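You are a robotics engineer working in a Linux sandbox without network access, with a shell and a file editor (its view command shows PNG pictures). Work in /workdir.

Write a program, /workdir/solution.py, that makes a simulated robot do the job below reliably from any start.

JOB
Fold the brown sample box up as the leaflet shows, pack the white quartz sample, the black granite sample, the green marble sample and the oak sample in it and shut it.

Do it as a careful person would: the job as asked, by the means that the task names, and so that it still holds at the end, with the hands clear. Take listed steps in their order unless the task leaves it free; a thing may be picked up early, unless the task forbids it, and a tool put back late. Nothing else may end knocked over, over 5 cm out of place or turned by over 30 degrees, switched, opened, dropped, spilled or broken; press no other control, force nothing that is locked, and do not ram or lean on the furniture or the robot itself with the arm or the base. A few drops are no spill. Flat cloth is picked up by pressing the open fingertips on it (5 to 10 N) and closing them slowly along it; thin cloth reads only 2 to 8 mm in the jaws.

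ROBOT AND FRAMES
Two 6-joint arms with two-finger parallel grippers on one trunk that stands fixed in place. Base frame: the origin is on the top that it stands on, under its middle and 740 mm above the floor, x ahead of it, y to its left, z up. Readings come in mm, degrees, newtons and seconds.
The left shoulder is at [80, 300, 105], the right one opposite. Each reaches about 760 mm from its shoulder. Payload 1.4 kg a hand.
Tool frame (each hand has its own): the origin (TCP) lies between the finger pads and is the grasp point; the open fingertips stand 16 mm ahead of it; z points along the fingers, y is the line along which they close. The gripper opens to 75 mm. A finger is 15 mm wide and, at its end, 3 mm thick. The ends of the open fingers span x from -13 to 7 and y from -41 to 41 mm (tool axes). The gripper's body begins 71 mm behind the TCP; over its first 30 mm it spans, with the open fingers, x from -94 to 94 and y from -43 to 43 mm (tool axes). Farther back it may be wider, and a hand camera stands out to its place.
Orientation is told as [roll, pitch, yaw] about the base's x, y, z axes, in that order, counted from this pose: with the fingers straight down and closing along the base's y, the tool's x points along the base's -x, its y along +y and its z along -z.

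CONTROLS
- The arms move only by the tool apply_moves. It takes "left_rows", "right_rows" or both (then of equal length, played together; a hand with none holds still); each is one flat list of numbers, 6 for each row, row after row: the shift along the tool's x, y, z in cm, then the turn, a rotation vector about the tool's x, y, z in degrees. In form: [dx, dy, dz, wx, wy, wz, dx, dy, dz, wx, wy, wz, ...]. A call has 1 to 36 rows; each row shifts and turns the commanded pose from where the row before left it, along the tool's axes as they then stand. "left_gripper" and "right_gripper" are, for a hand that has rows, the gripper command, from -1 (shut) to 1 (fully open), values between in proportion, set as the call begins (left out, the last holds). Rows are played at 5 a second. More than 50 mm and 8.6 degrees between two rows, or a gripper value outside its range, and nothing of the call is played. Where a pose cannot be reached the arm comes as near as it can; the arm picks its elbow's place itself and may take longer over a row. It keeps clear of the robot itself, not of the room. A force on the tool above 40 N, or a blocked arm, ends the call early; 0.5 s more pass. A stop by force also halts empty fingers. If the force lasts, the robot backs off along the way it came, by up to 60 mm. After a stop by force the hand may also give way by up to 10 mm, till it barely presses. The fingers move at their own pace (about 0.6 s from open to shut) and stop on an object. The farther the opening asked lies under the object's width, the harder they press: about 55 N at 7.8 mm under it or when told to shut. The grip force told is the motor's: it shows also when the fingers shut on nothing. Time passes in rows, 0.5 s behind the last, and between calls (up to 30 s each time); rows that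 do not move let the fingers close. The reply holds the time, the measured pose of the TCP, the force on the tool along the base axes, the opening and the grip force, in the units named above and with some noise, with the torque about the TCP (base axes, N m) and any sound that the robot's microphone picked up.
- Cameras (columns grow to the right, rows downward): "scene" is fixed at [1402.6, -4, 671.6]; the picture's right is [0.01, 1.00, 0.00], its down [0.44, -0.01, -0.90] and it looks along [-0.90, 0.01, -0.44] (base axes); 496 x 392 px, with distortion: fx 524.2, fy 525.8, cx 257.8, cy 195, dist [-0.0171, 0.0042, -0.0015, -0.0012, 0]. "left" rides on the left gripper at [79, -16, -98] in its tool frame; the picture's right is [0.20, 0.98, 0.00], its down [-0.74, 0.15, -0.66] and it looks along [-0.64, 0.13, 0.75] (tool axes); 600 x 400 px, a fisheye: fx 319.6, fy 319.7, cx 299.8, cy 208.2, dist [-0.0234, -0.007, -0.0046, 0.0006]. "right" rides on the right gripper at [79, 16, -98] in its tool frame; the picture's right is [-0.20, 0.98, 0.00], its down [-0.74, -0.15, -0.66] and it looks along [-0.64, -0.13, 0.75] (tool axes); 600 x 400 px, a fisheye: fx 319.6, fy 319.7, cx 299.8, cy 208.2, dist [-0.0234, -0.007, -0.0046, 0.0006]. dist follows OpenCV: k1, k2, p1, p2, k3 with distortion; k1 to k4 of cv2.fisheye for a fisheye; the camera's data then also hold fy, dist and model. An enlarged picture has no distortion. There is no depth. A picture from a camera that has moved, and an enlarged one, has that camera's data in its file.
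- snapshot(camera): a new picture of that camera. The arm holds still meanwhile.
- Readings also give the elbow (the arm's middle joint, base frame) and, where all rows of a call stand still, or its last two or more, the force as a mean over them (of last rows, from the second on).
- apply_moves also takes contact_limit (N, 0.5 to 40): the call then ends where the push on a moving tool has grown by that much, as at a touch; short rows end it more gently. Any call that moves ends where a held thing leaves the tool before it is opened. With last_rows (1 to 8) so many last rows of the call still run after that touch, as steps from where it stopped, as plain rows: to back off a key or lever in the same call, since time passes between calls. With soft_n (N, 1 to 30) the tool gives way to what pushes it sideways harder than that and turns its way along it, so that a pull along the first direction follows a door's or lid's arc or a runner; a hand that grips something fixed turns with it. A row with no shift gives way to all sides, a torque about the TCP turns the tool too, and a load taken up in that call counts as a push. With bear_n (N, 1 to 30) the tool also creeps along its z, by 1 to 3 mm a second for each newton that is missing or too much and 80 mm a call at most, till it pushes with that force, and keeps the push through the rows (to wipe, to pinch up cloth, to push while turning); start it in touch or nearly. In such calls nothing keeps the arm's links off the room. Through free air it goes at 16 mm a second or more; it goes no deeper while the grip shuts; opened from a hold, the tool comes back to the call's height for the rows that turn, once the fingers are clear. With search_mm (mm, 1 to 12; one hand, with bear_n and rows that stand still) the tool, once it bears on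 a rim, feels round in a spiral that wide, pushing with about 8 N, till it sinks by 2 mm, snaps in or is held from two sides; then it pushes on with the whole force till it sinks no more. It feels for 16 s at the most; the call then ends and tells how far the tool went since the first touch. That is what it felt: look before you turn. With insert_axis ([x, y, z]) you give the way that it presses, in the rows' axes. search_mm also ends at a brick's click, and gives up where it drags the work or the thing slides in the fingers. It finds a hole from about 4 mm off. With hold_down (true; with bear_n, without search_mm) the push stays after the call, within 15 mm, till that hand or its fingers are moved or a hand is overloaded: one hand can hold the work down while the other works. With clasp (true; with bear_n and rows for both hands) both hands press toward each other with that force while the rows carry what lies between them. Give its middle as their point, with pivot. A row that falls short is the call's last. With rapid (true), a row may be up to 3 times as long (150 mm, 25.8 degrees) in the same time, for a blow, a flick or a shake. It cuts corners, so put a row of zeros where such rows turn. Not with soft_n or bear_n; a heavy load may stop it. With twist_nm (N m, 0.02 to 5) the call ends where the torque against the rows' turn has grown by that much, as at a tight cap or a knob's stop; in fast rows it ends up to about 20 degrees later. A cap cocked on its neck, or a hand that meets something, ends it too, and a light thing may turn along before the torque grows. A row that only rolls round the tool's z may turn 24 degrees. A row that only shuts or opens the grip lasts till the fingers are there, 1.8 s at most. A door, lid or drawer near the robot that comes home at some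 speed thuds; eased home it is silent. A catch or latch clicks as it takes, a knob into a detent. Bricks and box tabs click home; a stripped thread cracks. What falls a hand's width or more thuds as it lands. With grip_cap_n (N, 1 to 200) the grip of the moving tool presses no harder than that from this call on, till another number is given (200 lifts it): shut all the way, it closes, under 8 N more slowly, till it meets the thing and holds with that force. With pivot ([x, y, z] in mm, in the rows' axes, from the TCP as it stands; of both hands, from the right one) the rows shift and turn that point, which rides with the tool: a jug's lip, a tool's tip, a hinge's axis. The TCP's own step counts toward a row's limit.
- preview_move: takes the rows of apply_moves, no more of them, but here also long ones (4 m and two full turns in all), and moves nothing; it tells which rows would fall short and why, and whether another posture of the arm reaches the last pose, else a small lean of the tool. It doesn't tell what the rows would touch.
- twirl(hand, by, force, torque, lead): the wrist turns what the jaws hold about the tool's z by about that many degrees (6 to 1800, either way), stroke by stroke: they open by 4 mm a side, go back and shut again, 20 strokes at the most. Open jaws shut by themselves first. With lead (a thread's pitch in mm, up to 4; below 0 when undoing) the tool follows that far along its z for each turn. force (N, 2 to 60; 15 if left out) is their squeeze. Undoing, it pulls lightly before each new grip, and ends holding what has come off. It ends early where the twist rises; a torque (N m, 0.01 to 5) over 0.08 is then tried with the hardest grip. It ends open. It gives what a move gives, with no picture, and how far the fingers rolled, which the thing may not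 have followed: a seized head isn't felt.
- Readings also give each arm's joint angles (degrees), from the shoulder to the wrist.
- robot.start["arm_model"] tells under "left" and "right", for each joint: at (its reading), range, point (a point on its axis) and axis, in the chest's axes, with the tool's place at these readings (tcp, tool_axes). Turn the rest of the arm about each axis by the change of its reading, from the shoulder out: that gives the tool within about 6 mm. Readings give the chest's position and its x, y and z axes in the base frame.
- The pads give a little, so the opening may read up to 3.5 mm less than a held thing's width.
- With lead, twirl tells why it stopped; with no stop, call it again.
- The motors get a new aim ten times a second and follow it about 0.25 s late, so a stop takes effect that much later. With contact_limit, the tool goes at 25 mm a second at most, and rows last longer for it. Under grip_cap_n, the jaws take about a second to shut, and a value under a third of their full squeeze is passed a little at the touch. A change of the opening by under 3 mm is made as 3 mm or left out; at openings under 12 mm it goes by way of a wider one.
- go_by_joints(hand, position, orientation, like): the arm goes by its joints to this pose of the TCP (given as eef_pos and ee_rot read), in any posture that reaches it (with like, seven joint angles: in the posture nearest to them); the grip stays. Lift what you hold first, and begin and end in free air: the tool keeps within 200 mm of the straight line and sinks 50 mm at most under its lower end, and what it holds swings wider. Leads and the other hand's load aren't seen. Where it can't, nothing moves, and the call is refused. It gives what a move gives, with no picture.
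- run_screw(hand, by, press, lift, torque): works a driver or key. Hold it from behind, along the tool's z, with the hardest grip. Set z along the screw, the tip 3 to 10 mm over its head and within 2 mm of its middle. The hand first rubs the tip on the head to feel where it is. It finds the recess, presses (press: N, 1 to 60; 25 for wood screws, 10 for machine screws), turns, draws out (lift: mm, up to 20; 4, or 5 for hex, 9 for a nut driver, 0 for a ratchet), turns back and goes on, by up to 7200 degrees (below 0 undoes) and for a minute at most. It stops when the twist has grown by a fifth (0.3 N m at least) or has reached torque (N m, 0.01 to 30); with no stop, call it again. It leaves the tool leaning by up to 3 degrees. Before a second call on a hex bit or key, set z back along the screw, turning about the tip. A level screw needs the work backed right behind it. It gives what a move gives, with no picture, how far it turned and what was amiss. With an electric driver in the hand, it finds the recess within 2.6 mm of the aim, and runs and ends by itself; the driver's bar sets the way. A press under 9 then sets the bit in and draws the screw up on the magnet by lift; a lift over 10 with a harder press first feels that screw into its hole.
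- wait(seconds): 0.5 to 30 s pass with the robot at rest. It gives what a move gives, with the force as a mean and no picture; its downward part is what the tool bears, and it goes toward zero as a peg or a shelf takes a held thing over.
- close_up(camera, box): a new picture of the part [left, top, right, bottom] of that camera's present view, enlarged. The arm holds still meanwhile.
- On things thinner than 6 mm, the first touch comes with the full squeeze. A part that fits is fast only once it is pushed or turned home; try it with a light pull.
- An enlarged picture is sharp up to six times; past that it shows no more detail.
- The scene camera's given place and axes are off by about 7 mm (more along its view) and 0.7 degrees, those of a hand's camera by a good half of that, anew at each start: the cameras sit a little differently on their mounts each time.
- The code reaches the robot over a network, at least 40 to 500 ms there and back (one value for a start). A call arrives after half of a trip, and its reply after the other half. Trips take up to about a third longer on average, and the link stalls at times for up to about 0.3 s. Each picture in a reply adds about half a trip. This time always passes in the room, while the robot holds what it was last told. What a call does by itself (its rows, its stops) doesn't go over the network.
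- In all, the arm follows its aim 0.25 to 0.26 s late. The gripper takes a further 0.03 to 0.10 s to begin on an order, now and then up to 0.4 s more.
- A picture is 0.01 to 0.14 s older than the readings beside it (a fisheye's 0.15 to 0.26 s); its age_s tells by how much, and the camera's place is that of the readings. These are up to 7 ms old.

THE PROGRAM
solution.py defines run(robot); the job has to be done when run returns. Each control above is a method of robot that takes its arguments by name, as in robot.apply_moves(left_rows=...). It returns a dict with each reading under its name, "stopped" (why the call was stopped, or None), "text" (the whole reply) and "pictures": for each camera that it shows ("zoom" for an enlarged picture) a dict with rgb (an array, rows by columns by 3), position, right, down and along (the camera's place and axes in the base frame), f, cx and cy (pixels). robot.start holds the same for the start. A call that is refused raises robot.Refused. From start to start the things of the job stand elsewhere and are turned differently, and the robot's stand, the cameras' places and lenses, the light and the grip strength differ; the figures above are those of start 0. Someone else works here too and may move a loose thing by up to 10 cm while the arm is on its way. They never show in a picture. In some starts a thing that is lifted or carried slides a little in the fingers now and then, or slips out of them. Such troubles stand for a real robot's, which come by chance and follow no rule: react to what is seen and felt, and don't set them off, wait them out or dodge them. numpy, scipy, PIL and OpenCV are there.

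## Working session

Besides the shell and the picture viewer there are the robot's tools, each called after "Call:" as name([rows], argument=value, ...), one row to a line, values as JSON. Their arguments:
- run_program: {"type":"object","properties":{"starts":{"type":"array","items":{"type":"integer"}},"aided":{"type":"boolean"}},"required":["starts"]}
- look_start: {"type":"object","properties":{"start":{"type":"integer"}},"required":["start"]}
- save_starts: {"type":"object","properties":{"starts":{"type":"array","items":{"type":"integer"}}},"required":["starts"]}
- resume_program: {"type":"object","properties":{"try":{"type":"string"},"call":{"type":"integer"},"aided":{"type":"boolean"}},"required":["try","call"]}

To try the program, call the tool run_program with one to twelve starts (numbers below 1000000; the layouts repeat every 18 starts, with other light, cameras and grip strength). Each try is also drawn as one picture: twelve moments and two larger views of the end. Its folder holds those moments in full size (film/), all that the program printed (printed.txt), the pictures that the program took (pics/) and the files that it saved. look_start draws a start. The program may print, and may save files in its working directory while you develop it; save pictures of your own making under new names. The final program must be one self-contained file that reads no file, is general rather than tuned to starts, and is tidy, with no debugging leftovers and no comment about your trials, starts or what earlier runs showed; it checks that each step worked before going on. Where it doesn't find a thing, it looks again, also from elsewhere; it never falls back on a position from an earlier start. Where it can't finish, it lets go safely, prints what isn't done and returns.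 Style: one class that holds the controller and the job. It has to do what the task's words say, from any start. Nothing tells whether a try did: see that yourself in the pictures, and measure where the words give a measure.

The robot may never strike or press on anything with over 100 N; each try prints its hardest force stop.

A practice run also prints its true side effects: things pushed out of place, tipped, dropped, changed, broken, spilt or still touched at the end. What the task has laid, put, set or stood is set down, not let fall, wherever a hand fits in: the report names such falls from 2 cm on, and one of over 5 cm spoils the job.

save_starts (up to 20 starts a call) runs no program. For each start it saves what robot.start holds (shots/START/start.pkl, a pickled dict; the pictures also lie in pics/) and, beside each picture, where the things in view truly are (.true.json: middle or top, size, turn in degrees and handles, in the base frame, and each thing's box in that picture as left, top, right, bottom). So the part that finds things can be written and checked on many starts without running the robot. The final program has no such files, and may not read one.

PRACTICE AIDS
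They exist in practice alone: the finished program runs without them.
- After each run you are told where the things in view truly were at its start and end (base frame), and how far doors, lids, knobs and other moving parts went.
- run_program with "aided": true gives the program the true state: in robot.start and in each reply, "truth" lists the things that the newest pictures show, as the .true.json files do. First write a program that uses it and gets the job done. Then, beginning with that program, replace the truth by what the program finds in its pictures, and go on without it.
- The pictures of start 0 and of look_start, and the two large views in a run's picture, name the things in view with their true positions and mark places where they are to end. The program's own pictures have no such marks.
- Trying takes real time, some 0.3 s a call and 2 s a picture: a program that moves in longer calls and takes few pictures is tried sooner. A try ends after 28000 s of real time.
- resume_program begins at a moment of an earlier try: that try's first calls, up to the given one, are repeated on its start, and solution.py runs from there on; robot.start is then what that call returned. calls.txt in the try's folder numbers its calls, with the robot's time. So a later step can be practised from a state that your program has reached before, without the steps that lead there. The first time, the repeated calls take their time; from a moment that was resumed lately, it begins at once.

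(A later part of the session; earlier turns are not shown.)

Call:
run_program(starts=[2,13], aided=true)

```text
start 2: the program ran to its end; ended at 2 s after 11 calls; force stops 0; side effects: none; picture: runs/003_start2/film.png
truly, at the start (base frame, mm): brown sample box middle [234.0, -144.0, 2.0], turned 136.0 degrees; white quartz sample middle [487.0, 121.0, 14.0], turned -131.0 degrees; brown sample box inside top [233.0, -146.0, 3.0], turned 136.0 degrees; black granite sample middle [363.0, 115.0, 14.0], turned -131.0 degrees; green marble sample middle [439.0, 57.0, 14.0], turned -123.0 degrees; oak sample middle [411.0, 179.0, 14.0], turned -130.0 degrees; brown sample box left side middle [306.0, -215.0, 2.0], turned to -0.0 degrees (shut 90.0, open 0.0); brown sample box left front ear middle [377.0, -142.0, 2.0], turned to -0.0 degrees (shut 90.0, open 0.0); brown sample box left back ear middle [235.0, -286.0, 2.0], turned to 0.0 degrees (shut 90.0, open 0.0); blue sample tray middle [425.0, 118.0, 6.0], turned -127.0 degrees; brown sample box front wall middle [304.0, -72.0, 2.0], turned to -0.0 degrees (shut 90.0, open 0.0); brown sample box left lid wing middle [159.0, -350.0, 2.0], turned to 0.0 degrees (shut 90.0, open 0.0); brown sample box back wall middle [163.0, -216.0, 2.0], turned to -0.0 degrees (shut 90.0, open 0.0); brown sample box wall top middle [323.0, -53.0, 2.0], turned to -0.0 degrees (shut 90.0, open 0.0); brown sample box inner wall middle [342.0, -34.0, 2.0], turned to 0.0 degrees (shut 90.0, open 0.0); red t-shirt middle [184.0, 496.0, 34.0], its own corners (two of the hem, then the upper outer ends) [[221.0, 501.0, 1.0], [173.0, 468.0, 1.0], [140.0, 406.0, 1.0], [189.0, 562.0, 1.0]], the middle of its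 top edge [157.0, 474.0, 60.0], 17% lying open
truly, at the end (base frame, mm): brown sample box middle [234.0, -144.0, 2.0], turned 136.0 degrees; white quartz sample middle [487.0, 121.0, 14.0], turned -131.0 degrees; brown sample box inside top [233.0, -146.0, 3.0], turned 136.0 degrees; black granite sample middle [363.0, 115.0, 14.0], turned -131.0 degrees; green marble sample middle [439.0, 57.0, 14.0], turned -123.0 degrees; oak sample middle [411.0, 179.0, 14.0], turned -130.0 degrees; brown sample box left side middle [306.0, -215.0, 2.0], turned to -0.0 degrees (shut 90.0, open 0.0); brown sample box left front ear middle [377.0, -142.0, 2.0], turned to -0.0 degrees (shut 90.0, open 0.0); brown sample box left back ear middle [235.0, -286.0, 2.0], turned to 0.0 degrees (shut 90.0, open 0.0); blue sample tray middle [425.0, 118.0, 6.0], turned -127.0 degrees; brown sample box front wall middle [304.0, -72.0, 2.0], turned to -0.0 degrees (shut 90.0, open 0.0); brown sample box left lid wing middle [159.0, -350.0, 2.0], turned to 0.0 degrees (shut 90.0, open 0.0); brown sample box back wall middle [163.0, -216.0, 2.0], turned to -0.0 degrees (shut 90.0, open 0.0); brown sample box wall top middle [323.0, -53.0, 2.0], turned to -0.0 degrees (shut 90.0, open 0.0); brown sample box inner wall middle [342.0, -34.0, 2.0], turned to 0.0 degrees (shut 90.0, open 0.0); red t-shirt middle [184.0, 496.0, 34.0], its own corners (two of the hem, then the upper outer ends) [[221.0, 501.0, 1.0], [173.0, 468.0, 1.0], [140.0, 406.0, 1.0], [189.0, 562.0, 1.0]], the middle of its top edge [157.0, 474.0, 60.0], 17% lying open
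truly, parts that move: brown sample box left side turns from 90 (shut) to 0 (open) degrees: -0 at the start, -0 to -0 on the way, -0 at the end; brown sample box left front ear turns from 90 (shut) to 0 (open) degrees: -0 at the start, -0 to -0 on the way, -0 at the end; brown sample box left back ear turns from 90 (shut) to 0 (open) degrees: 0 at the start, 0 to 0 on the way, 0 at the end; brown sample box front wall turns from 90 (shut) to 0 (open) degrees: -0 at the start, -0 to -0 on the way, -0 at the end; brown sample box left lid wing turns from 90 (shut) to 0 (open) degrees: 0 at the start, 0 to 0 on the way, 0 at the end; brown sample box back wall turns from 90 (shut) to 0 (open) degrees: -0 at the start, -0 to -0 on the way, -0 at the end; brown sample box wall top turns from 90 (shut) to 0 (open) degrees: -0 at the start, -0 to -0 on the way, -0 at the end; brown sample box inner wall turns from 90 (shut) to 0 (open) degrees: 0 at the start, 0 to 0 on the way, 0 at the end

start 13: the program ran to its end; ended at 0 s after 3 calls; force stops 0; side effects: none; picture: runs/003_start13/film.png
truly, at the start (base frame, mm): brown sample box middle [174.0, -13.0, 2.0], turned -3.0 degrees; white quartz sample middle [231.0, -370.0, 14.0], turned 7.0 degrees; brown sample box inside top [174.0, -12.0, 3.0], turned -3.0 degrees; black granite sample middle [327.0, -448.0, 14.0], turned 7.0 degrees; green marble sample middle [309.0, -354.0, 14.0], turned 15.0 degrees; oak sample middle [249.0, -464.0, 14.0], turned 8.0 degrees; box leaflet middle [427.0, 208.0, 133.0], turned -96.0 degrees; brown sample box right lid wing middle [274.0, 182.0, 2.0], turned to 0.0 degrees (shut 90.0, open 0.0); brown sample box lid flap middle [187.0, 274.0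, 2.0], turned to 0.0 degrees (shut 90.0, open 0.0); brown sample box lid middle [183.0, 183.0, 2.0], turned to 0.0 degrees (shut 90.0, open 0.0); brown sample box right back ear middle [279.0, 82.0, 2.0], turned to 0.0 degrees (shut 90.0, open 0.0); blue sample tray middle [279.0, -409.0, 6.0], turned 11.0 degrees; brown sample box left lid wing middle [93.0, 190.0, 2.0], turned to 0.0 degrees (shut 90.0, open 0.0); brown sample box back wall middle [179.0, 87.0, 2.0], turned to -0.0 degrees (shut 90.0, open 0.0); brown sample box left back ear middle [78.0, 91.0, 2.0], turned to 0.0 degrees (shut 90.0, open 0.0); brown sample box right side middle [275.0, -18.0, 2.0], turned to -0.0 degrees (shut 90.0, open 0.0)
truly, at the end (base frame, mm): brown sample box middle [174.0, -13.0, 2.0], turned -3.0 degrees; white quartz sample middle [231.0, -370.0, 14.0], turned 7.0 degrees; brown sample box inside top [174.0, -12.0, 3.0], turned -3.0 degrees; black granite sample middle [327.0, -448.0, 14.0], turned 7.0 degrees; green marble sample middle [309.0, -354.0, 14.0], turned 15.0 degrees; oak sample middle [249.0, -464.0, 14.0], turned 8.0 degrees; box leaflet middle [427.0, 208.0, 133.0], turned -96.0 degrees; brown sample box right lid wing middle [274.0, 182.0, 2.0], turned to 0.0 degrees (shut 90.0, open 0.0); brown sample box lid flap middle [187.0, 274.0, 2.0], turned to 0.0 degrees (shut 90.0, open 0.0); brown sample box lid middle [183.0, 183.0, 2.0], turned to 0.0 degrees (shut 90.0, open 0.0); brown sample box right back ear middle [279.0, 82.0, 2.0], turned to 0.0 degrees (shut 90.0, open 0.0); blue sample tray middle [279.0, -409.0, 6.0], turned 11.0 degrees; brown sample box left lid wing middle [93.0, 190.0, 2.0], turned to 0.0 degrees (shut 90.0, open 0.0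); brown sample box back wall middle [179.0, 87.0, 2.0], turned to -0.0 degrees (shut 90.0, open 0.0); brown sample box left back ear middle [78.0, 91.0, 2.0], turned to 0.0 degrees (shut 90.0, open 0.0); brown sample box right side middle [275.0, -18.0, 2.0], turned to -0.0 degrees (shut 90.0, open 0.0)
truly, parts that move: brown sample box right lid wing turns from 90 (shut) to 0 (open) degrees: 0 at the start, 0 to 0 on the way, 0 at the end; brown sample box lid flap turns from 90 (shut) to 0 (open) degrees: 0 at the start, 0 to 0 on the way, 0 at the end; brown sample box lid turns from 90 (shut) to 0 (open) degrees: 0 at the start, 0 to 0 on the way, 0 at the end; brown sample box right back ear turns from 90 (shut) to 0 (open) degrees: 0 at the start, 0 to 0 on the way, 0 at the end; brown sample box left lid wing turns from 90 (shut) to 0 (open) degrees: 0 at the start, 0 to 0 on the way, 0 at the end; brown sample box back wall turns from 90 (shut) to 0 (open) degrees: -0 at the start, -0 to -0 on the way, -0 at the end; brown sample box left back ear turns from 90 (shut) to 0 (open) degrees: 0 at the start, 0 to 0 on the way, 0 at the end; brown sample box right side turns from 90 (shut) to 0 (open) degrees: -0 at the start, -0 to -0 on the way, -0 at the end
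```

```bash
cd /workdir; python3 -c "
import numpy as np
from PIL import Image
ims=[Image.open(f'runs/003_start2/pics/{i:03d}_zoom.png').convert('RGB') for i in range(1,12)]
print([i.size for i in ims])
W=Image.new('RGB',(496*3,392*3))
for k,i in enumerate(ims[:9]): W.paste(i,(496*(k%3),392*(k//3)))
W.save('pics/leaf.png')
ims=[Image.open(f'runs/003_start13/pics/{i:03d}_zoom.png').convert('RGB') for i in range(1,4)]
W=Image.new('RGB',(496*3,392))
for k,i in enumerate(ims[:9]): W.paste(i,(496*(k%3),392*(k//3)))
W.save('pics/blank.png')
"
```

```text
[(496, 388), (496, 388), (496, 388), (496, 388), (496, 388), (496, 388), (496, 388), (496, 388), (496, 388), (496, 388), (496, 388)]
```

View /workdir/pics/leaf.png

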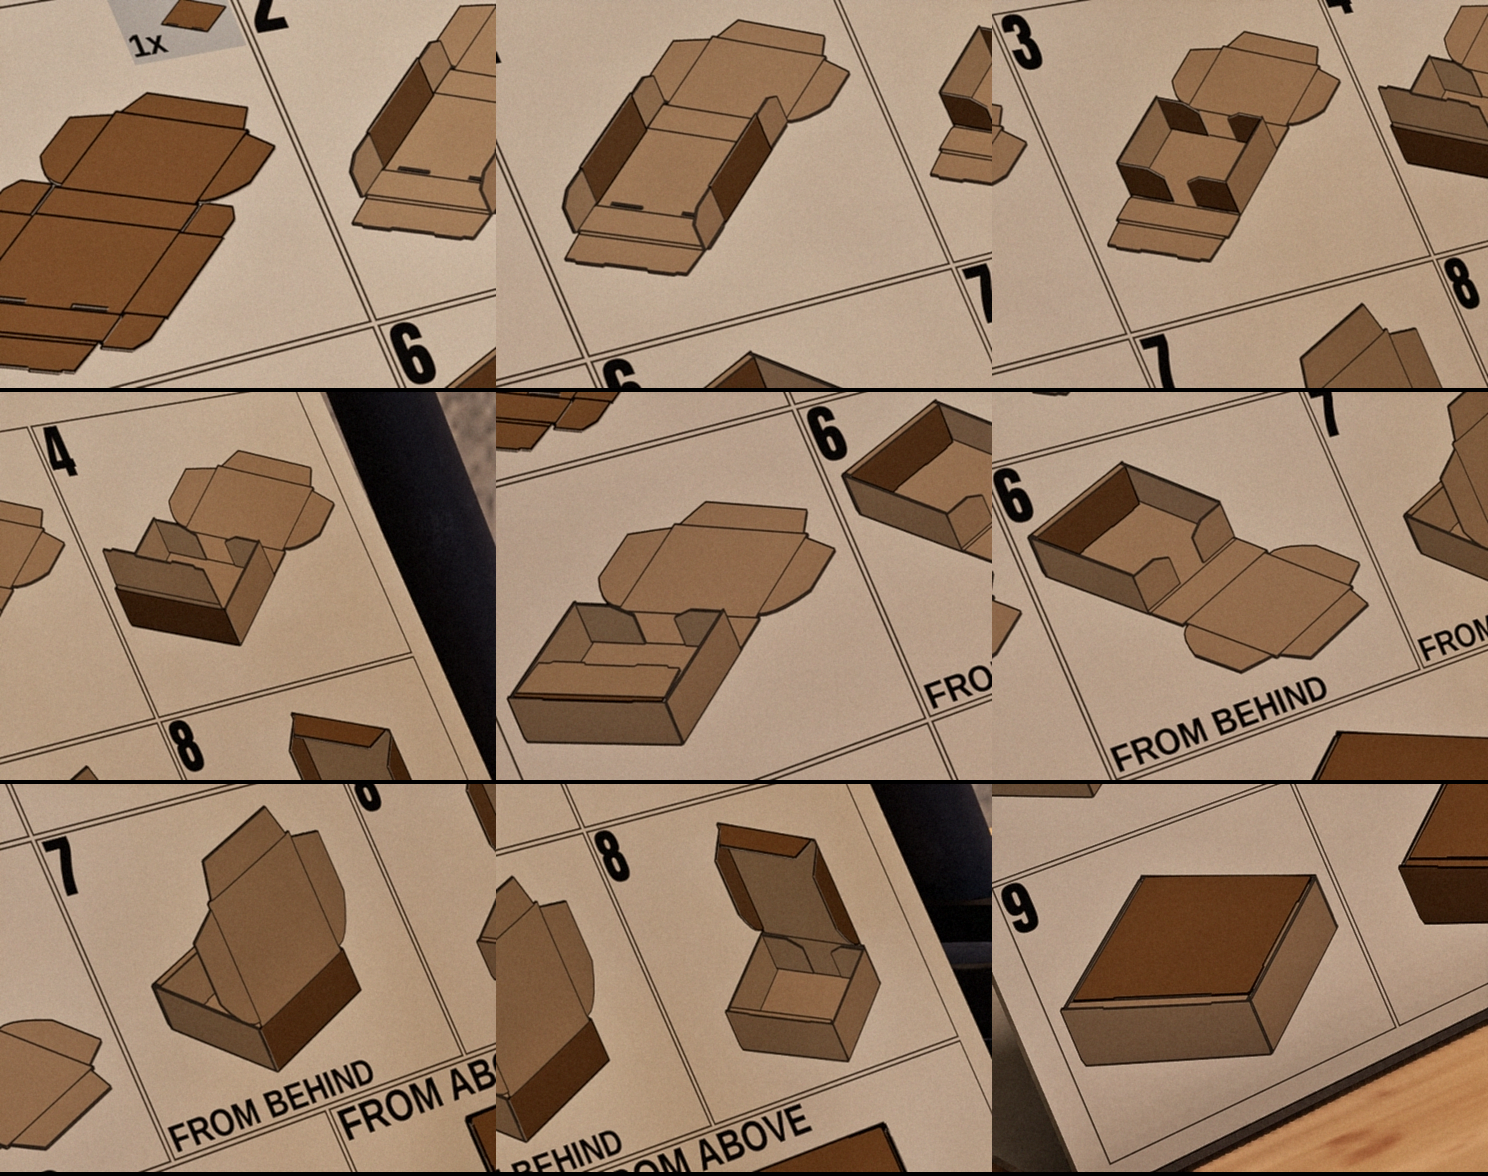

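View /workdir/pics/blank.png

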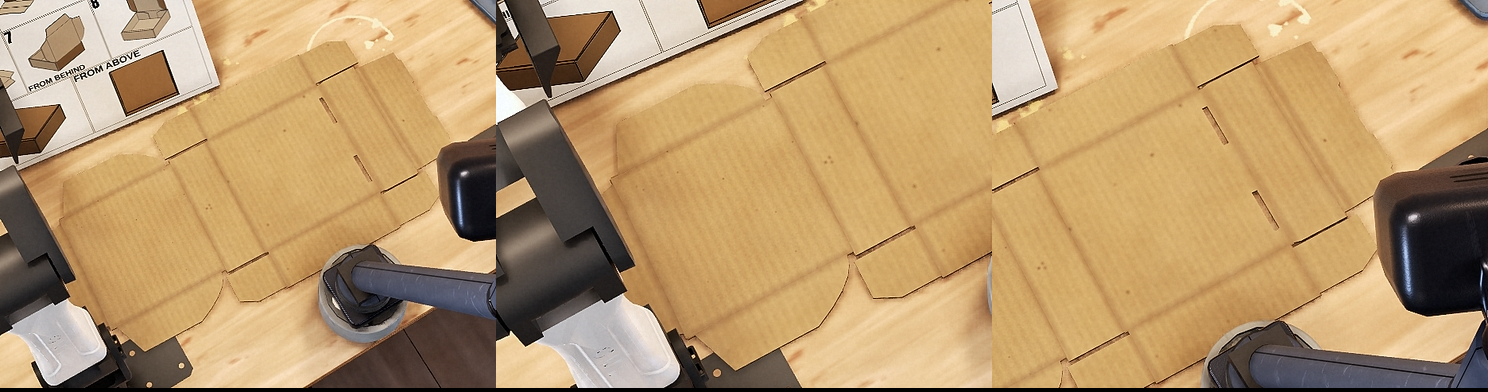

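```bash
mkdir -p /workdir/dev; cd /workdir
cat > solution.py <<'E'
import numpy as np
def show(r):
    print({k:r[k] for k in r if k not in ('text','pictures','truth','arm_model')}, list(r.get('pictures',{})))
def run(robot):
    r=robot.apply_moves(right_rows=[0]*6*3)
    print(r['text']); show(r)
    for i in range(3):
        r=robot.apply_moves(right_rows=[0,0,0,0,0,0]); print(r['time_s'],r['right_eef_pos'],r['right_ee_rot'])
    for i in range(5):
        r=robot.apply_moves(right_rows=[0,0.2,0,0,0,0]); print(r['time_s'],r['right_eef_pos'],r['right_ee_rot'],r['right_wrist_force'])
    for i in range(5):
        r=robot.apply_moves(right_rows=[0,-0.2,0,0,0,0]); print(r['time_s'],r['right_eef_pos'],r['right_ee_rot'],r['right_wrist_force'])
    for i in range(5):
        r=robot.apply_moves(right_rows=[0,0,0.2,0,0,0]); print(r['time_s'],r['right_eef_pos'],r['right_ee_rot'],r['right_wrist_force'])
    for i in range(5):
        r=robot.apply_moves(right_rows=[0,0,-0.2,0,0,0]); print(r['time_s'],r['right_eef_pos'],r['right_ee_rot'],r['right_wrist_force'])
    print(robot.preview_move(right_rows=[0,0,0,0,40,0])['text'])
    r=robot.close_up(camera='scene',box=[330,110,496,240])
    r=robot.apply_moves(right_rows=[0,0,0,0,0,7.5]*12); show(r)
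    r=robot.close_up(camera='scene',box=[330,110,496,240])
    r=robot.apply_moves(right_rows=[0,0,0,0,0,0]*3,right_gripper=-1); show(r)
    r=robot.close_up(camera='scene',box=[330,110,496,240])
    r=robot.snapshot(camera='right')
    r=robot.apply_moves(right_rows=[0,0,0,0,0,-7.5]*12); show(r)
    r=robot.close_up(camera='scene',box=[330,110,496,240])
    r=robot.apply_moves(right_rows=[0,0,0,0,0,-7.5]*12,right_gripper=1); show(r)
    r=robot.close_up(camera='scene',box=[330,110,496,240])
E
```

```text
(no output)
```

Call:
run_program(starts=[1], aided=true)

```text
start 1: the program ran to its end; ended at 39 s after 35 calls; force stops 0; side effects: none; picture: runs/004_start1/film.png
truly, at the start (base frame, mm): brown sample box middle [280.0, -74.0, 2.0], turned 75.0 degrees; white quartz sample middle [493.0, 182.0, 14.0], turned -52.0 degrees; brown sample box inside top [279.0, -74.0, 3.0], turned 75.0 degrees; black granite sample middle [474.0, 59.0, 14.0], turned -52.0 degrees; green marble sample middle [546.0, 123.0, 14.0], turned -44.0 degrees; oak sample middle [421.0, 118.0, 14.0], turned -51.0 degrees; brown sample box left front ear middle [353.0, -198.0, 2.0], turned to -0.0 degrees (shut 90.0, open 0.0); brown sample box inner wall middle [430.0, -114.0, 2.0], turned to 0.0 degrees (shut 90.0, open 0.0); brown sample box left side middle [254.0, -172.0, 2.0], turned to -0.0 degrees (shut 90.0, open 0.0); brown sample box wall top middle [404.0, -107.0, 2.0], turned to -0.0 degrees (shut 90.0, open 0.0); blue sample tray middle [484.0, 120.0, 6.0], turned -48.0 degrees; brown sample box front wall middle [378.0, -100.0, 2.0], turned to -0.0 degrees (shut 90.0, open 0.0); red t-shirt middle [184.0, 496.0, 34.0], its own corners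 (two of the hem, then the upper outer ends) [[221.0, 501.0, 1.0], [173.0, 468.0, 1.0], [140.0, 406.0, 1.0], [189.0, 562.0, 1.0]], the middle of its top edge [157.0, 474.0, 60.0], 17% lying open; brown sample box left back ear middle [158.0, -146.0, 2.0], turned to 0.0 degrees (shut 90.0, open 0.0); brown sample box right side middle [306.0, 23.0, 2.0], turned to -0.0 degrees (shut 90.0, open 0.0); brown sample box right front ear middle [405.0, -4.0, 2.0], turned to -0.0 degrees (shut 90.0, open 0.0)
truly, at the end (base frame, mm): brown sample box middle [280.0, -74.0, 2.0], turned 75.0 degrees; white quartz sample middle [493.0, 182.0, 14.0], turned -52.0 degrees; brown sample box inside top [279.0, -74.0, 3.0], turned 75.0 degrees; black granite sample middle [474.0, 59.0, 14.0], turned -52.0 degrees; green marble sample middle [546.0, 123.0, 14.0], turned -44.0 degrees; oak sample middle [421.0, 118.0, 14.0], turned -51.0 degrees; brown sample box left front ear middle [353.0, -198.0, 2.0], turned to -0.0 degrees (shut 90.0, open 0.0); brown sample box inner wall middle [430.0, -114.0, 2.0], turned to 0.0 degrees (shut 90.0, open 0.0); brown sample box left side middle [254.0, -172.0, 2.0], turned to -0.0 degrees (shut 90.0, open 0.0); blue sample tray middle [484.0, 120.0, 6.0], turned -48.0 degrees; brown sample box wall top middle [404.0, -107.0, 2.0], turned to -0.0 degrees (shut 90.0, open 0.0); brown sample box front wall middle [378.0, -100.0, 2.0], turned to -0.0 degrees (shut 90.0, open 0.0); red t-shirt middle [184.0, 496.0, 34.0], its own corners (two of the hem, then the upper outer ends) [[221.0, 501.0, 1.0], [173.0, 468.0, 1.0], [140.0, 406.0, 1.0], [189.0, 562.0, 1.0]], the middle of its top edge [157.0, 474.0, 60.0], 17% lying open; brown sample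 box left back ear middle [158.0, -146.0, 2.0], turned to 0.0 degrees (shut 90.0, open 0.0); brown sample box right side middle [306.0, 23.0, 2.0], turned to -0.0 degrees (shut 90.0, open 0.0); brown sample box right front ear middle [405.0, -4.0, 2.0], turned to -0.0 degrees (shut 90.0, open 0.0)
truly, parts that move: brown sample box left front ear turns from 90 (shut) to 0 (open) degrees: -0 at the start, -0 to -0 on the way, -0 at the end; brown sample box inner wall turns from 90 (shut) to 0 (open) degrees: 0 at the start, 0 to 0 on the way, 0 at the end; brown sample box left side turns from 90 (shut) to 0 (open) degrees: -0 at the start, -0 to -0 on the way, -0 at the end; brown sample box wall top turns from 90 (shut) to 0 (open) degrees: -0 at the start, -0 to -0 on the way, -0 at the end; brown sample box front wall turns from 90 (shut) to 0 (open) degrees: -0 at the start, -0 to -0 on the way, -0 at the end; brown sample box left back ear turns from 90 (shut) to 0 (open) degrees: 0 at the start, 0 to 0 on the way, 0 at the end; brown sample box right side turns from 90 (shut) to 0 (open) degrees: -0 at the start, -0 to -0 on the way, -0 at the end; brown sample box right front ear turns from 90 (shut) to 0 (open) degrees: -0 at the start, -0 to -0 on the way, -0 at the end
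0.4, 'left_eef_pos': [396.5, 297.3, 114.8], 'left_ee_rot': [-0.1, 1.6, 0.0], 'left_wrist_force': [0.3, -0.3, 0.2], 'left_mean force': [-0.02, 0.17, -0.15], 'left_ft_torque': [0.0, -0.01, 0.02], 'left_opening': 75.1, 'left_finger_force': 0.1, 'left_joint angles': [0.3, 25.8, 0.0, 75.4, 80.4, 89.9, 0.4], 'left_elbow': [195.0, 298.9, 343.0], 'right_eef_pos': [396.0, -296.9, 121.5], 'right_ee_rot': [-2.1, 0.4, -89.9], 'right_wrist_force': [-0.1, 0.1, 0.0], 'right_mean force': [-0.58, 0.27, -0.74], 'right_ft_torque': [0.02, 0.0, -0.01], 'right_opening': 0.0, 'right_finger_force': 41.5, 'right_joint angles': [-7.0, 16.6, 0.0, 86.4, 79.2, 89.9, 83.0], 'right_elbow': [154.9, -312.0, 357.9], "right joints allow a turn about the tool's z of": [30.0, -210.0], 'chest position': [-0.1, -0.1, 105.0], 'chest axes': [[1.0, 0.0, 0.0], [0.0, 1.0, 0.0], [0.0, 0.0, 1.0]]} []
{'stopped': None, 'time_s': 34.5, 'left_eef_pos': [396.5, 297.4, 114.8], 'left_ee_rot': [-0.1, 1.6, 0.0], 'left_wrist_force': [-0.1, 0.5, -0.1], 'left_ft_torque': [0.02, 0.02, 0.02], 'left_opening': 75.1, 'left_finger_force': 0.0, 'left_joint angles': [0.3, 25.8, 0.0, 75.4, 80.4, 89.9, 0.4], 'left_elbow': [195.0, 298.9, 343.0], 'right_eef_pos': [396.4, -298.4, 123.4], 'right_ee_rot': [0.2, 1.8, -0.2], 'right_wrist_force': [-7.8, 0.4, -3.4], 'right_ft_torque': [-0.09, -0.05, -0.02], 'right_opening': 0.0, 'right_finger_force': 41.7, 'right_joint angles': [0.1, 26.1, 0.0, 73.1, 82.6, 89.8, 0.3], 'right_elbow': [196.0, -300.1, 342.1], "right joints allow a turn about the tool's z of": [120.0, -120.0], 'chest position': [-0.1, -0.1, 105.0], 'chest axes': [[1.0, 0.0, 0.0], [0.0, 1.0, 0.0], [0.0, 0.0, 1.0]]} []
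{'stopped': None, 'time_s': 38.1, 'left_eef_pos': [396.5, 297.3, 114.8], 'left_ee_rot': [-0.1, 1.6, 0.0], 'left_wrist_force': [0.1, 0.0, 0.2], 'left_ft_torque': [-0.04, 0.03, 0.02], 'left_opening': 75.1, 'left_finger_force': 0.0, 'left_joint angles': [0.3, 25.8, 0.0, 75.4, 80.4, 89.9, 0.4], 'left_elbow': [195.0, 298.9, 343.0], 'right_eef_pos': [397.9, -298.2, 121.4], 'right_ee_rot': [2.2, -0.1, 89.8], 'right_wrist_force': [2.8, -0.1, 0.6], 'right_ft_torque': [-0.03, -0.02, -0.04], 'right_opening': 74.8, 'right_finger_force': 0.0, 'right_joint angles': [7.5, 17.2, 0.0, 85.5, 79.5, 89.6, -82.3], 'right_elbow': [157.2, -286.9, 356.9], "right joints allow a turn about the tool's z of": [210.0, -30.0], 'chest position': [-0.1, -0.1, 105.0], 'chest axes': [[1.0, 0.0, 0.0], [0.0, 1.0, 0.0], [0.0, 0.0, 1.0]]} []
```

```bash
cd /workdir; cut -c1-400 runs/004_start1/printed.txt | head -50; cat runs/004_start1/calls.txt | cut -c1-150 | head -8; ls runs/004_start1/pics; python3 -c "
import glob
from PIL import Image
ims=[Image.open(f).convert('RGB') for f in sorted(glob.glob('runs/004_start1/pics/*.png'))[3:]]
W=Image.new('RGB',(600*3,400*2))
for k,i in enumerate(ims[:6]): W.paste(i,(600*(k%3),400*(k//3)))
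W.save('pics/tmp.png')
"
```

```text
time_s: 1.3
left_eef_pos: [396.5, 297.2, 114.8]
left_ee_rot: [-0.1, 1.6, 0.0]
left_wrist_force: [0.0, -0.3, 0.1]
left_mean force: [0.13, -0.1, -0.34]
left_ft_torque: [0.0, 0.0, 0.01]
left_opening: 75.1
left_finger_force: 0.0
left_joint angles: [0.4, 25.8, 0.0, 75.4, 80.4, 89.9, 0.4]
left_elbow: [195.0, 298.9, 343.0]
right_eef_pos: [396.4, -296.8, 122.2]
right_ee_rot: [0.2, 2.0, 0.1]
right_wrist_force: [0.1, -0.3, 0.2]
right_mean force: [0.08, 0.17, -0.08]
right_ft_torque: [0.02, 0.0, 0.0]
right_opening: 75.1
right_finger_force: 0.0
right_joint angles: [0.4, 26.4, 0.0, 73.0, 82.6, 89.8, 0.3]
right_elbow: [197.0, -299.1, 341.2]
right joints allow a turn about the tool's z of: [120.0, -120.0]
chest position: [-0.1, -0.1, 105.0]
chest axes: [[1.0, 0.0, 0.0], [0.0, 1.0, 0.0], [0.0, 0.0, 1.0]]
{'stopped': None, 'time_s': 1.3, 'left_eef_pos': [396.5, 297.2, 114.8], 'left_ee_rot': [-0.1, 1.6, 0.0], 'left_wrist_force': [0.0, -0.3, 0.1], 'left_mean force': [0.13, -0.1, -0.34], 'left_ft_torque': [0.0, 0.0, 0.01], 'left_opening': 75.1, 'left_finger_force': 0.0, 'left_joint angles': [0.4, 25.8, 0.0, 75.4, 80.4, 89.9, 0.4], 'left_elbow': [195.0, 298.9, 343.0], 'right_eef_pos': [396.4, -296.8, 1
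2.3 [396.4, -296.8, 122.2] [0.2, 2.0, 0.1]
3.2 [396.4, -296.8, 122.2] [0.2, 2.0, 0.1]
4.3 [396.4, -296.8, 122.2] [0.2, 2.0, 0.1]
5.2 [396.4, -295.5, 122.1] [0.2, 2.0, 0.1] [0.0, -0.1, 0.2]
6.2 [396.4, -293.9, 122.0] [0.2, 2.0, 0.1] [0.1, -1.4, 0.4]
7.2 [396.4, -292.0, 122.1] [0.2, 2.0, 0.1] [1.2, -0.4, 0.7]
8.2 [396.4, -289.7, 122.3] [0.2, 2.0, 0.1] [-1.8, 0.5, -0.2]
9.1 [396.4, -287.5, 122.5] [0.2, 2.0, 0.1] [0.2, -1.0, 1.0]
10.1 [396.5, -288.5, 122.3] [0.2, 2.0, 0.1] [-0.4, 0.8, -0.6]
11.2 [396.6, -289.6, 122.4] [0.2, 2.0, 0.1] [1.0, 0.2, 1.4]
12.2 [396.6, -292.7, 122.4] [0.2, 2.0, 0.0] [-0.8, 0.7, -0.8]
13.1 [396.7, -294.5, 122.2] [0.2, 2.0, 0.1] [-0.6, 1.0, -1.2]
14.2 [396.7, -296.0, 122.4] [0.2, 2.0, 0.1] [0.9, 1.6, 0.2]
15.2 [396.5, -295.9, 120.1] [0.2, 2.1, 0.1] [2.2, 0.0, 0.9]
16.2 [396.4, -295.9, 118.4] [0.2, 2.1, 0.1] [1.3, 0.4, 1.3]
17.2 [396.4, -296.2, 116.8] [0.2, 2.1, 0.1] [1.0, 1.7, 0.6]
18.2 [396.6, -296.1, 114.4] [0.2, 2.1, 0.1] [3.8, 0.7, 3.9]
19.2 [395.3, -296.1, 111.1] [0.2, 2.3, 0.1] [2.6, 0.8, 0.9]
20.4 [394.7, -296.2, 111.5] [0.2, 2.5, 0.1] [-0.4, 0.5, -0.7]
21.4 [395.7, -296.2, 114.5] [0.2, 2.2, 0.1] [0.3, -0.2, -0.6]
22.4 [395.7, -296.2, 116.1] [0.2, 2.3, 0.1] [-1.4, 0.9, -1.3]
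23.4 [396.4, -296.3, 119.6] [0.2, 2.0, 0.0] [-1.7, -1.2, -0.1]
24.3 [396.5, -296.4, 121.5] [0.2, 2.0, 0.0] [-1.4, 1.6, -0.1]
right hand would fall short: row 1 (row 1: joint 4 at its end (1 is at the shoulder); short by 1.0 mm and 36.0 degrees; no clear posture reaches the last pose from here)
{'stopped': None, 'time_s': 28.2, 'left_eef_pos': [396.5, 297.3, 114.8], 'left_ee_rot': [-0.1, 1.6, 0.0], 'left_wrist_force': [-0.1, -0.6, 0.4], 'left_ft_torque': [-0.03, -0.01, -0.02], 'left_opening': 75.1, 'left_finger_force': 0.1, 'left_joint angles': [0.3, 25.8, 0.0, 75.4, 80.4, 89.9, 0.4], 'left_elbow': [195.0, 298.9, 343.0], 'right_eef_pos': [396.3, -296.1, 121.8], 'right_ee_rot': [-2.0, 0.3
{'stopped': None, 'time_s': 30.4, 'left_eef_pos': [396.5, 297.3, 114.8], 'left_ee_rot': [-0.1, 1.6, 0.0], 'left_wrist_force': [0.3, -0.3, 0.2], 'left_mean force': [-0.02, 0.17, -0.15], 'left_ft_torque': [0.0, -0.01, 0.02], 'left_opening': 75.1, 'left_finger_force': 0.1, 'left_joint angles': [0.3, 25.8, 0.0, 75.4, 80.4, 89.9, 0.4], 'left_elbow': [195.0, 298.9, 343.0], 'right_eef_pos': [396.0, -296.
{'stopped': None, 'time_s': 34.5, 'left_eef_pos': [396.5, 297.4, 114.8], 'left_ee_rot': [-0.1, 1.6, 0.0], 'left_wrist_force': [-0.1, 0.5, -0.1], 'left_ft_torque': [0.02, 0.02, 0.02], 'left_opening': 75.1, 'left_finger_force': 0.0, 'left_joint angles': [0.3, 25.8, 0.0, 75.4, 80.4, 89.9, 0.4], 'left_elbow': [195.0, 298.9, 343.0], 'right_eef_pos': [396.4, -298.4, 123.4], 'right_ee_rot': [0.2, 1.8, -0
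1 1.3 s apply_moves
2 2.3 s apply_moves
3 3.2 s apply_moves
4 4.3 s apply_moves
5 5.2 s apply_moves
6 6.2 s apply_moves
7 7.2 s apply_moves
8 8.2 s apply_moves
000_left.json
000_left.png
000_right.json
000_right.png
000_scene.json
000_scene.png
030_zoom.json
030_zoom.png
033_zoom.json
033_zoom.png
035_zoom.json
035_zoom.png
036_right.json
036_right.png
039_zoom.json
039_zoom.png
041_zoom.json
041_zoom.png
```

View /workdir/pics/tmp.png

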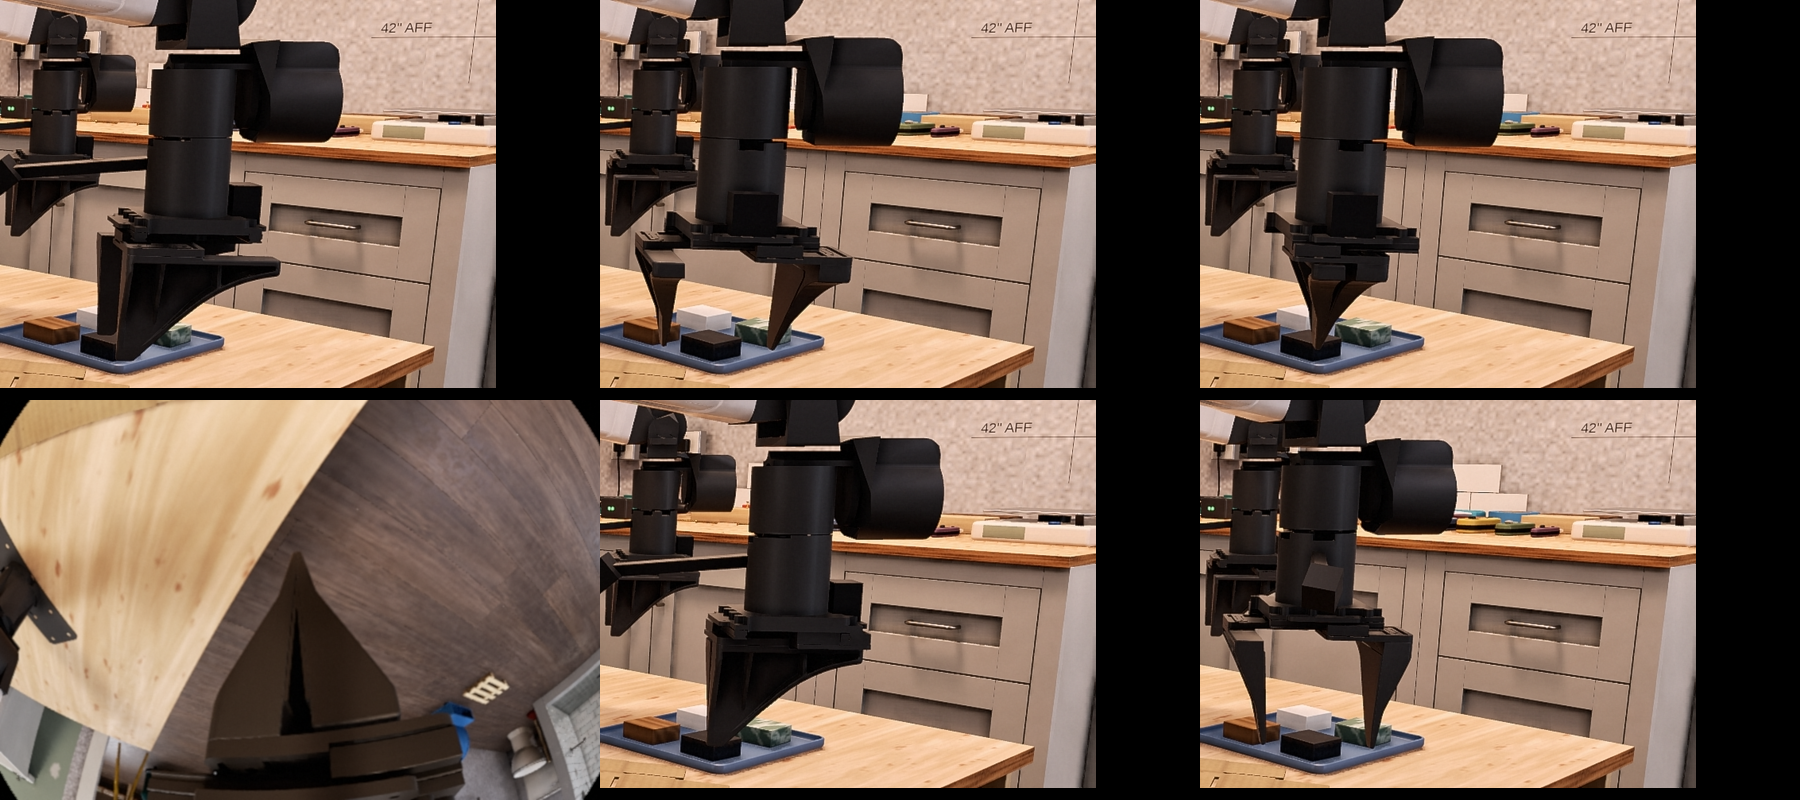

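```bash
cd /workdir
cat > dev/util.py <<'E'
import numpy as np, cv2, json, pickle
def project(cam,P):
    P=np.asarray(P,float); d=P-np.asarray(cam['position'])
    x=d@np.asarray(cam['right']); y=d@np.asarray(cam['down']); z=d@np.asarray(cam['along'])
    f=cam['f']; fy=cam.get('fy',f); m=cam.get('model')
    if m=='fisheye':
        r=np.hypot(x,y)+1e-9; t=np.arctan2(r,z); k=cam['dist']; t2=t*t
        td=t*(1+t2*(k[0]+t2*(k[1]+t2*(k[2]+t2*k[3])))); a=x/r*td; b=y/r*td
        bad=t>1.25
    else:
        zz=np.maximum(z,1e-3); a=x/zz; b=y/zz; bad=(z<=1)|(a*a+b*b>2)
        if m=='radial':
            k=cam['dist']; r2=a*a+b*b; s=1+r2*(k[0]+r2*(k[1]+r2*k[4]))
            a,b=a*s+2*k[2]*a*b+k[3]*(r2+2*a*a), b*s+k[2]*(r2+2*b*b)+2*k[3]*a*b
    u=np.where(bad,-1e4,cam['cx']+f*a); v=np.where(bad,-1e4,cam['cy']+fy*b)
    return np.stack([u,v],-1)
def warp(cam,P):
    uv=project(cam,P).astype(np.float32)
    return cv2.remap(cam['rgb'],uv[...,0],uv[...,1],cv2.INTER_CUBIC)
def start(i): return pickle.load(open(f'/workdir/shots/{i}/start.pkl','rb'))
def truth(i):
    th={}
    for c in ['scene','left','right']:
        for t in json.load(open(f'/workdir/shots/{i}/pics/000_{c}.true.json'))['things']: th[t['name']]=t
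    return th
def loadpic(path):
    from PIL import Image
    c=json.load(open(path[:-4]+'.json')); c['rgb']=np.array(Image.open(path).convert('RGB')); return c
E
cat > dev/top.py <<'E'
from util import *
from PIL import Image
ims=[]
for i in range(18):
    cam=start(i)['pictures']['scene']
    s=4
    xs=np.arange(800,-400,-s); ys=np.arange(700,-700,-s)
    X,Y=np.meshgrid(xs,ys,indexing='ij')
    im=warp(cam,np.stack([X,Y,0*X],-1)).copy()
    px=lambda x,y:(int((700-y)/s),int((800-x)/s))
    for g in range(-600,801,200):
        cv2.line(im,px(g,700),px(g,-700),(0,255,255) if g==0 else (120,160,160),1); cv2.line(im,px(800,g),px(-400,g),(0,255,255) if g==0 else (120,160,160),1)
    th=truth(i); b=th['brown sample box']; a=np.radians(b['yaw']); R=np.array([[np.cos(a),-np.sin(a)],[np.sin(a),np.cos(a)]])
    q=np.array([[-125,-130],[-75,-130],[-75,-180],[75,-180],[75,-130],[125,-130],[125,130],[108,267],[70,307],[-70,307],[-108,267],[-125,130]])@R.T+b['centre'][:2]
    cv2.polylines(im,[np.array([px(*p) for p in q])],True,(255,0,0),1)
    cv2.putText(im,str(i),(5,25),0,0.9,(255,255,0),2)
    ims.append(im)
Image.fromarray(np.vstack([np.hstack(ims[r*5:r*5+5]+[ims[0]*0]*(5-len(ims[r*5:r*5+5]))) for r in range(4)])).save('/workdir/pics/tmp.png')
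E
cd dev; python3 top.py
```

```text
(no output)
```

View /workdir/pics/tmp.png

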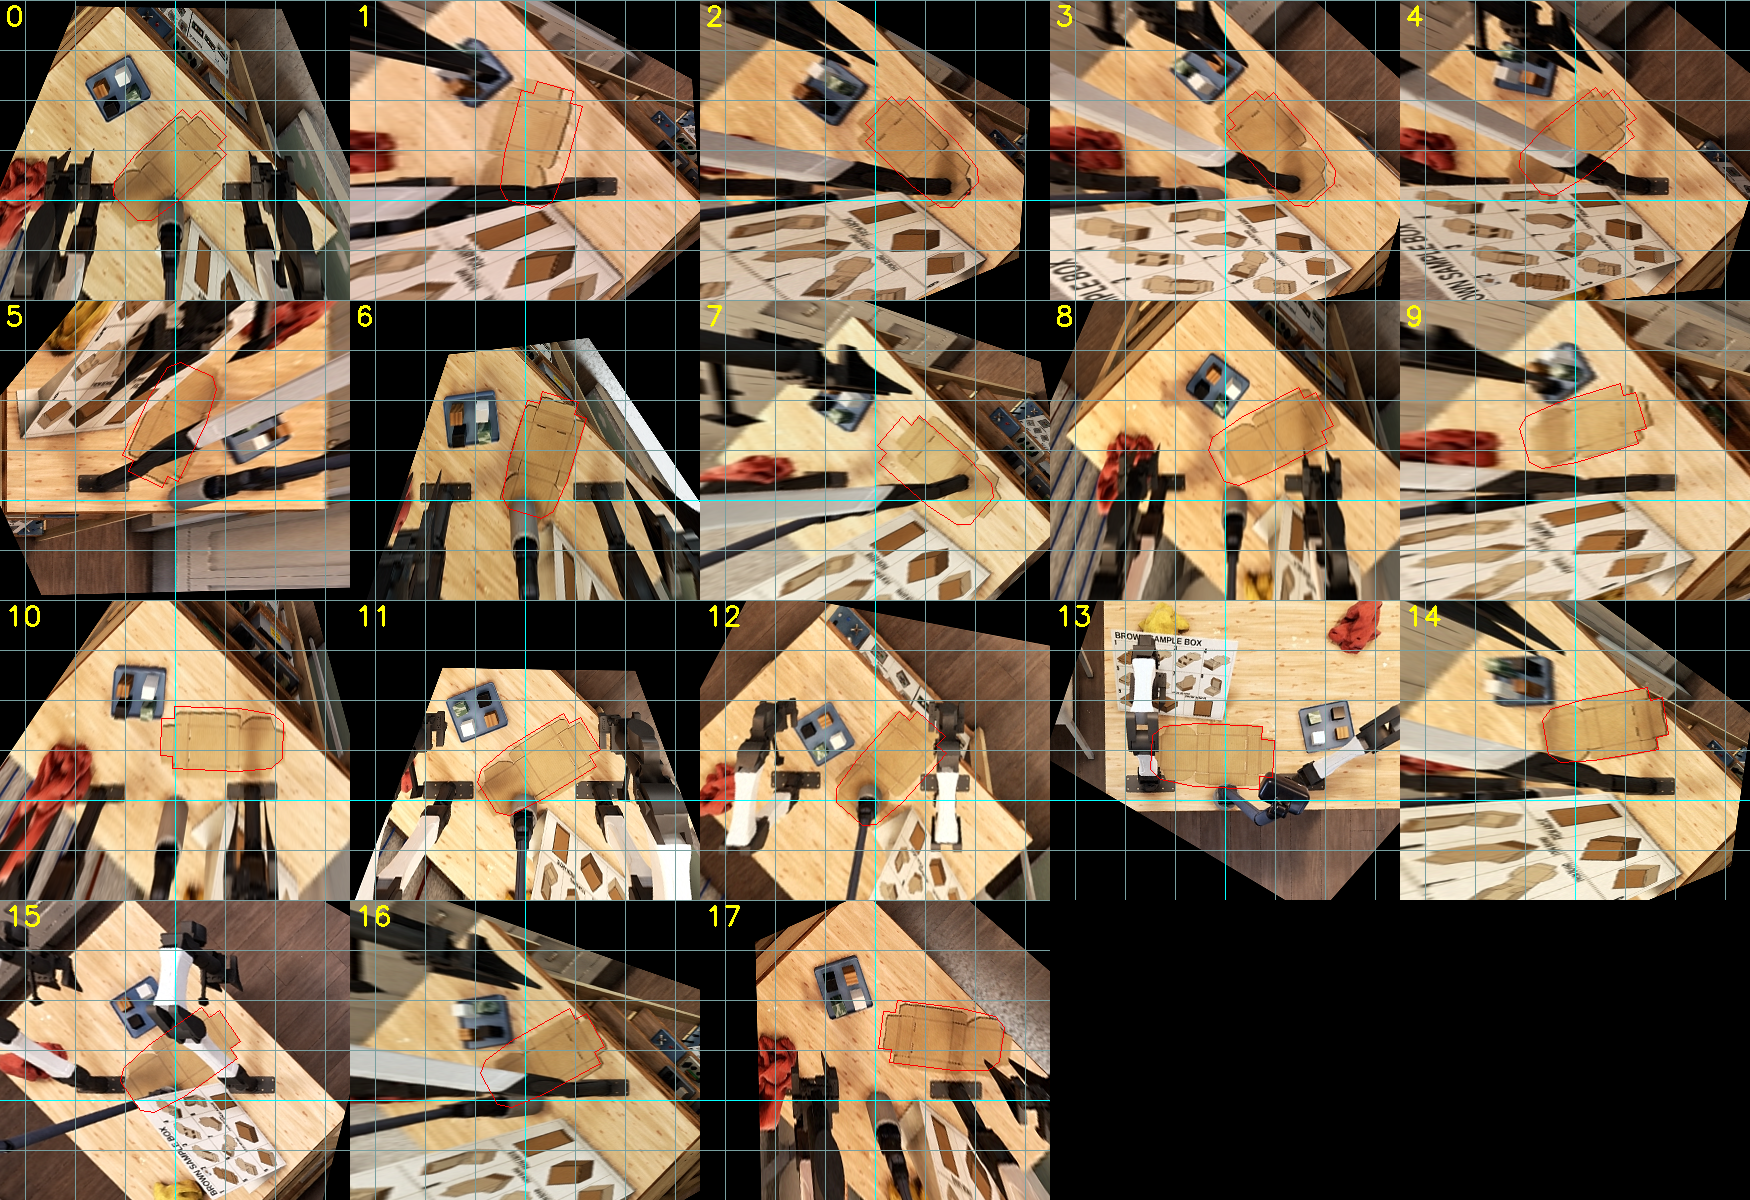

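```bash
cd /workdir
cat > dev/fing.py <<'E'
from util import *
from PIL import Image
from scipy.spatial.transform import Rotation as Ro
R0=np.diag([-1.,1,-1])
def RR(e): return Ro.from_euler('xyz',e,degrees=True).as_matrix()@R0
out=[]
for f,p,e,ax,off in [('030',[396.5,-296.4,121.5],[0.2,2,0],0,-39),('033',[396.3,-296.1,121.8],[-2,0.3,-90],1,0),('035',[396,-296.9,121.5],[-2.1,0.4,-90],1,0),('041',[397.9,-298.2,121.4],[2.2,-0.1,89.8],1,0)]:
    cam=loadpic(f'/workdir/runs/004_start1/pics/{f}_zoom.png')
    R=RR(e); s=1/3
    a=np.arange(-130,110,s) if ax==0 else np.arange(-80,80,s); z=np.arange(-260,40,s)
    Z,A=np.meshgrid(z,a,indexing='ij')
    T=np.stack([A,0*A+off,Z],-1) if ax==0 else np.stack([0*A,A,Z],-1)
    im=warp(cam,T@R.T+p); im=(255*(im/255.)**0.55).astype(np.uint8).copy()
    for g in range(-260,120,20):
        c=(255,0,0) if g==0 else (0,200,255)
        u=int((g-a[0])/s); v=int((g-z[0])/s)
        cv2.line(im,(u,0),(u,2000),c,1); cv2.line(im,(0,v),(2000,v),c,1)
    out.append(im)
Image.fromarray(np.hstack(out)).save('/workdir/pics/tmp.png')
E
cd dev; python3 fing.py
cat > blank.py <<'E'
from util import *
from PIL import Image
cam=loadpic('/workdir/runs/003_start13/pics/001_zoom.png')
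a=np.radians(-2.6); R=np.array([[np.cos(a),-np.sin(a)],[np.sin(a),np.cos(a)]])
s=1/3
X,Y=np.meshgrid(np.arange(-160,160,s),np.arange(-220,340,s),indexing='ij')
P=np.stack([X,Y],-1)@R.T+[174,-13]; P=np.concatenate([P,0*P[...,:1]+3],-1)
im=warp(cam,P)
Image.fromarray(im).save('/workdir/pics/tmp2.png')
E
python3 blank.py
```

```text
(no output)
```

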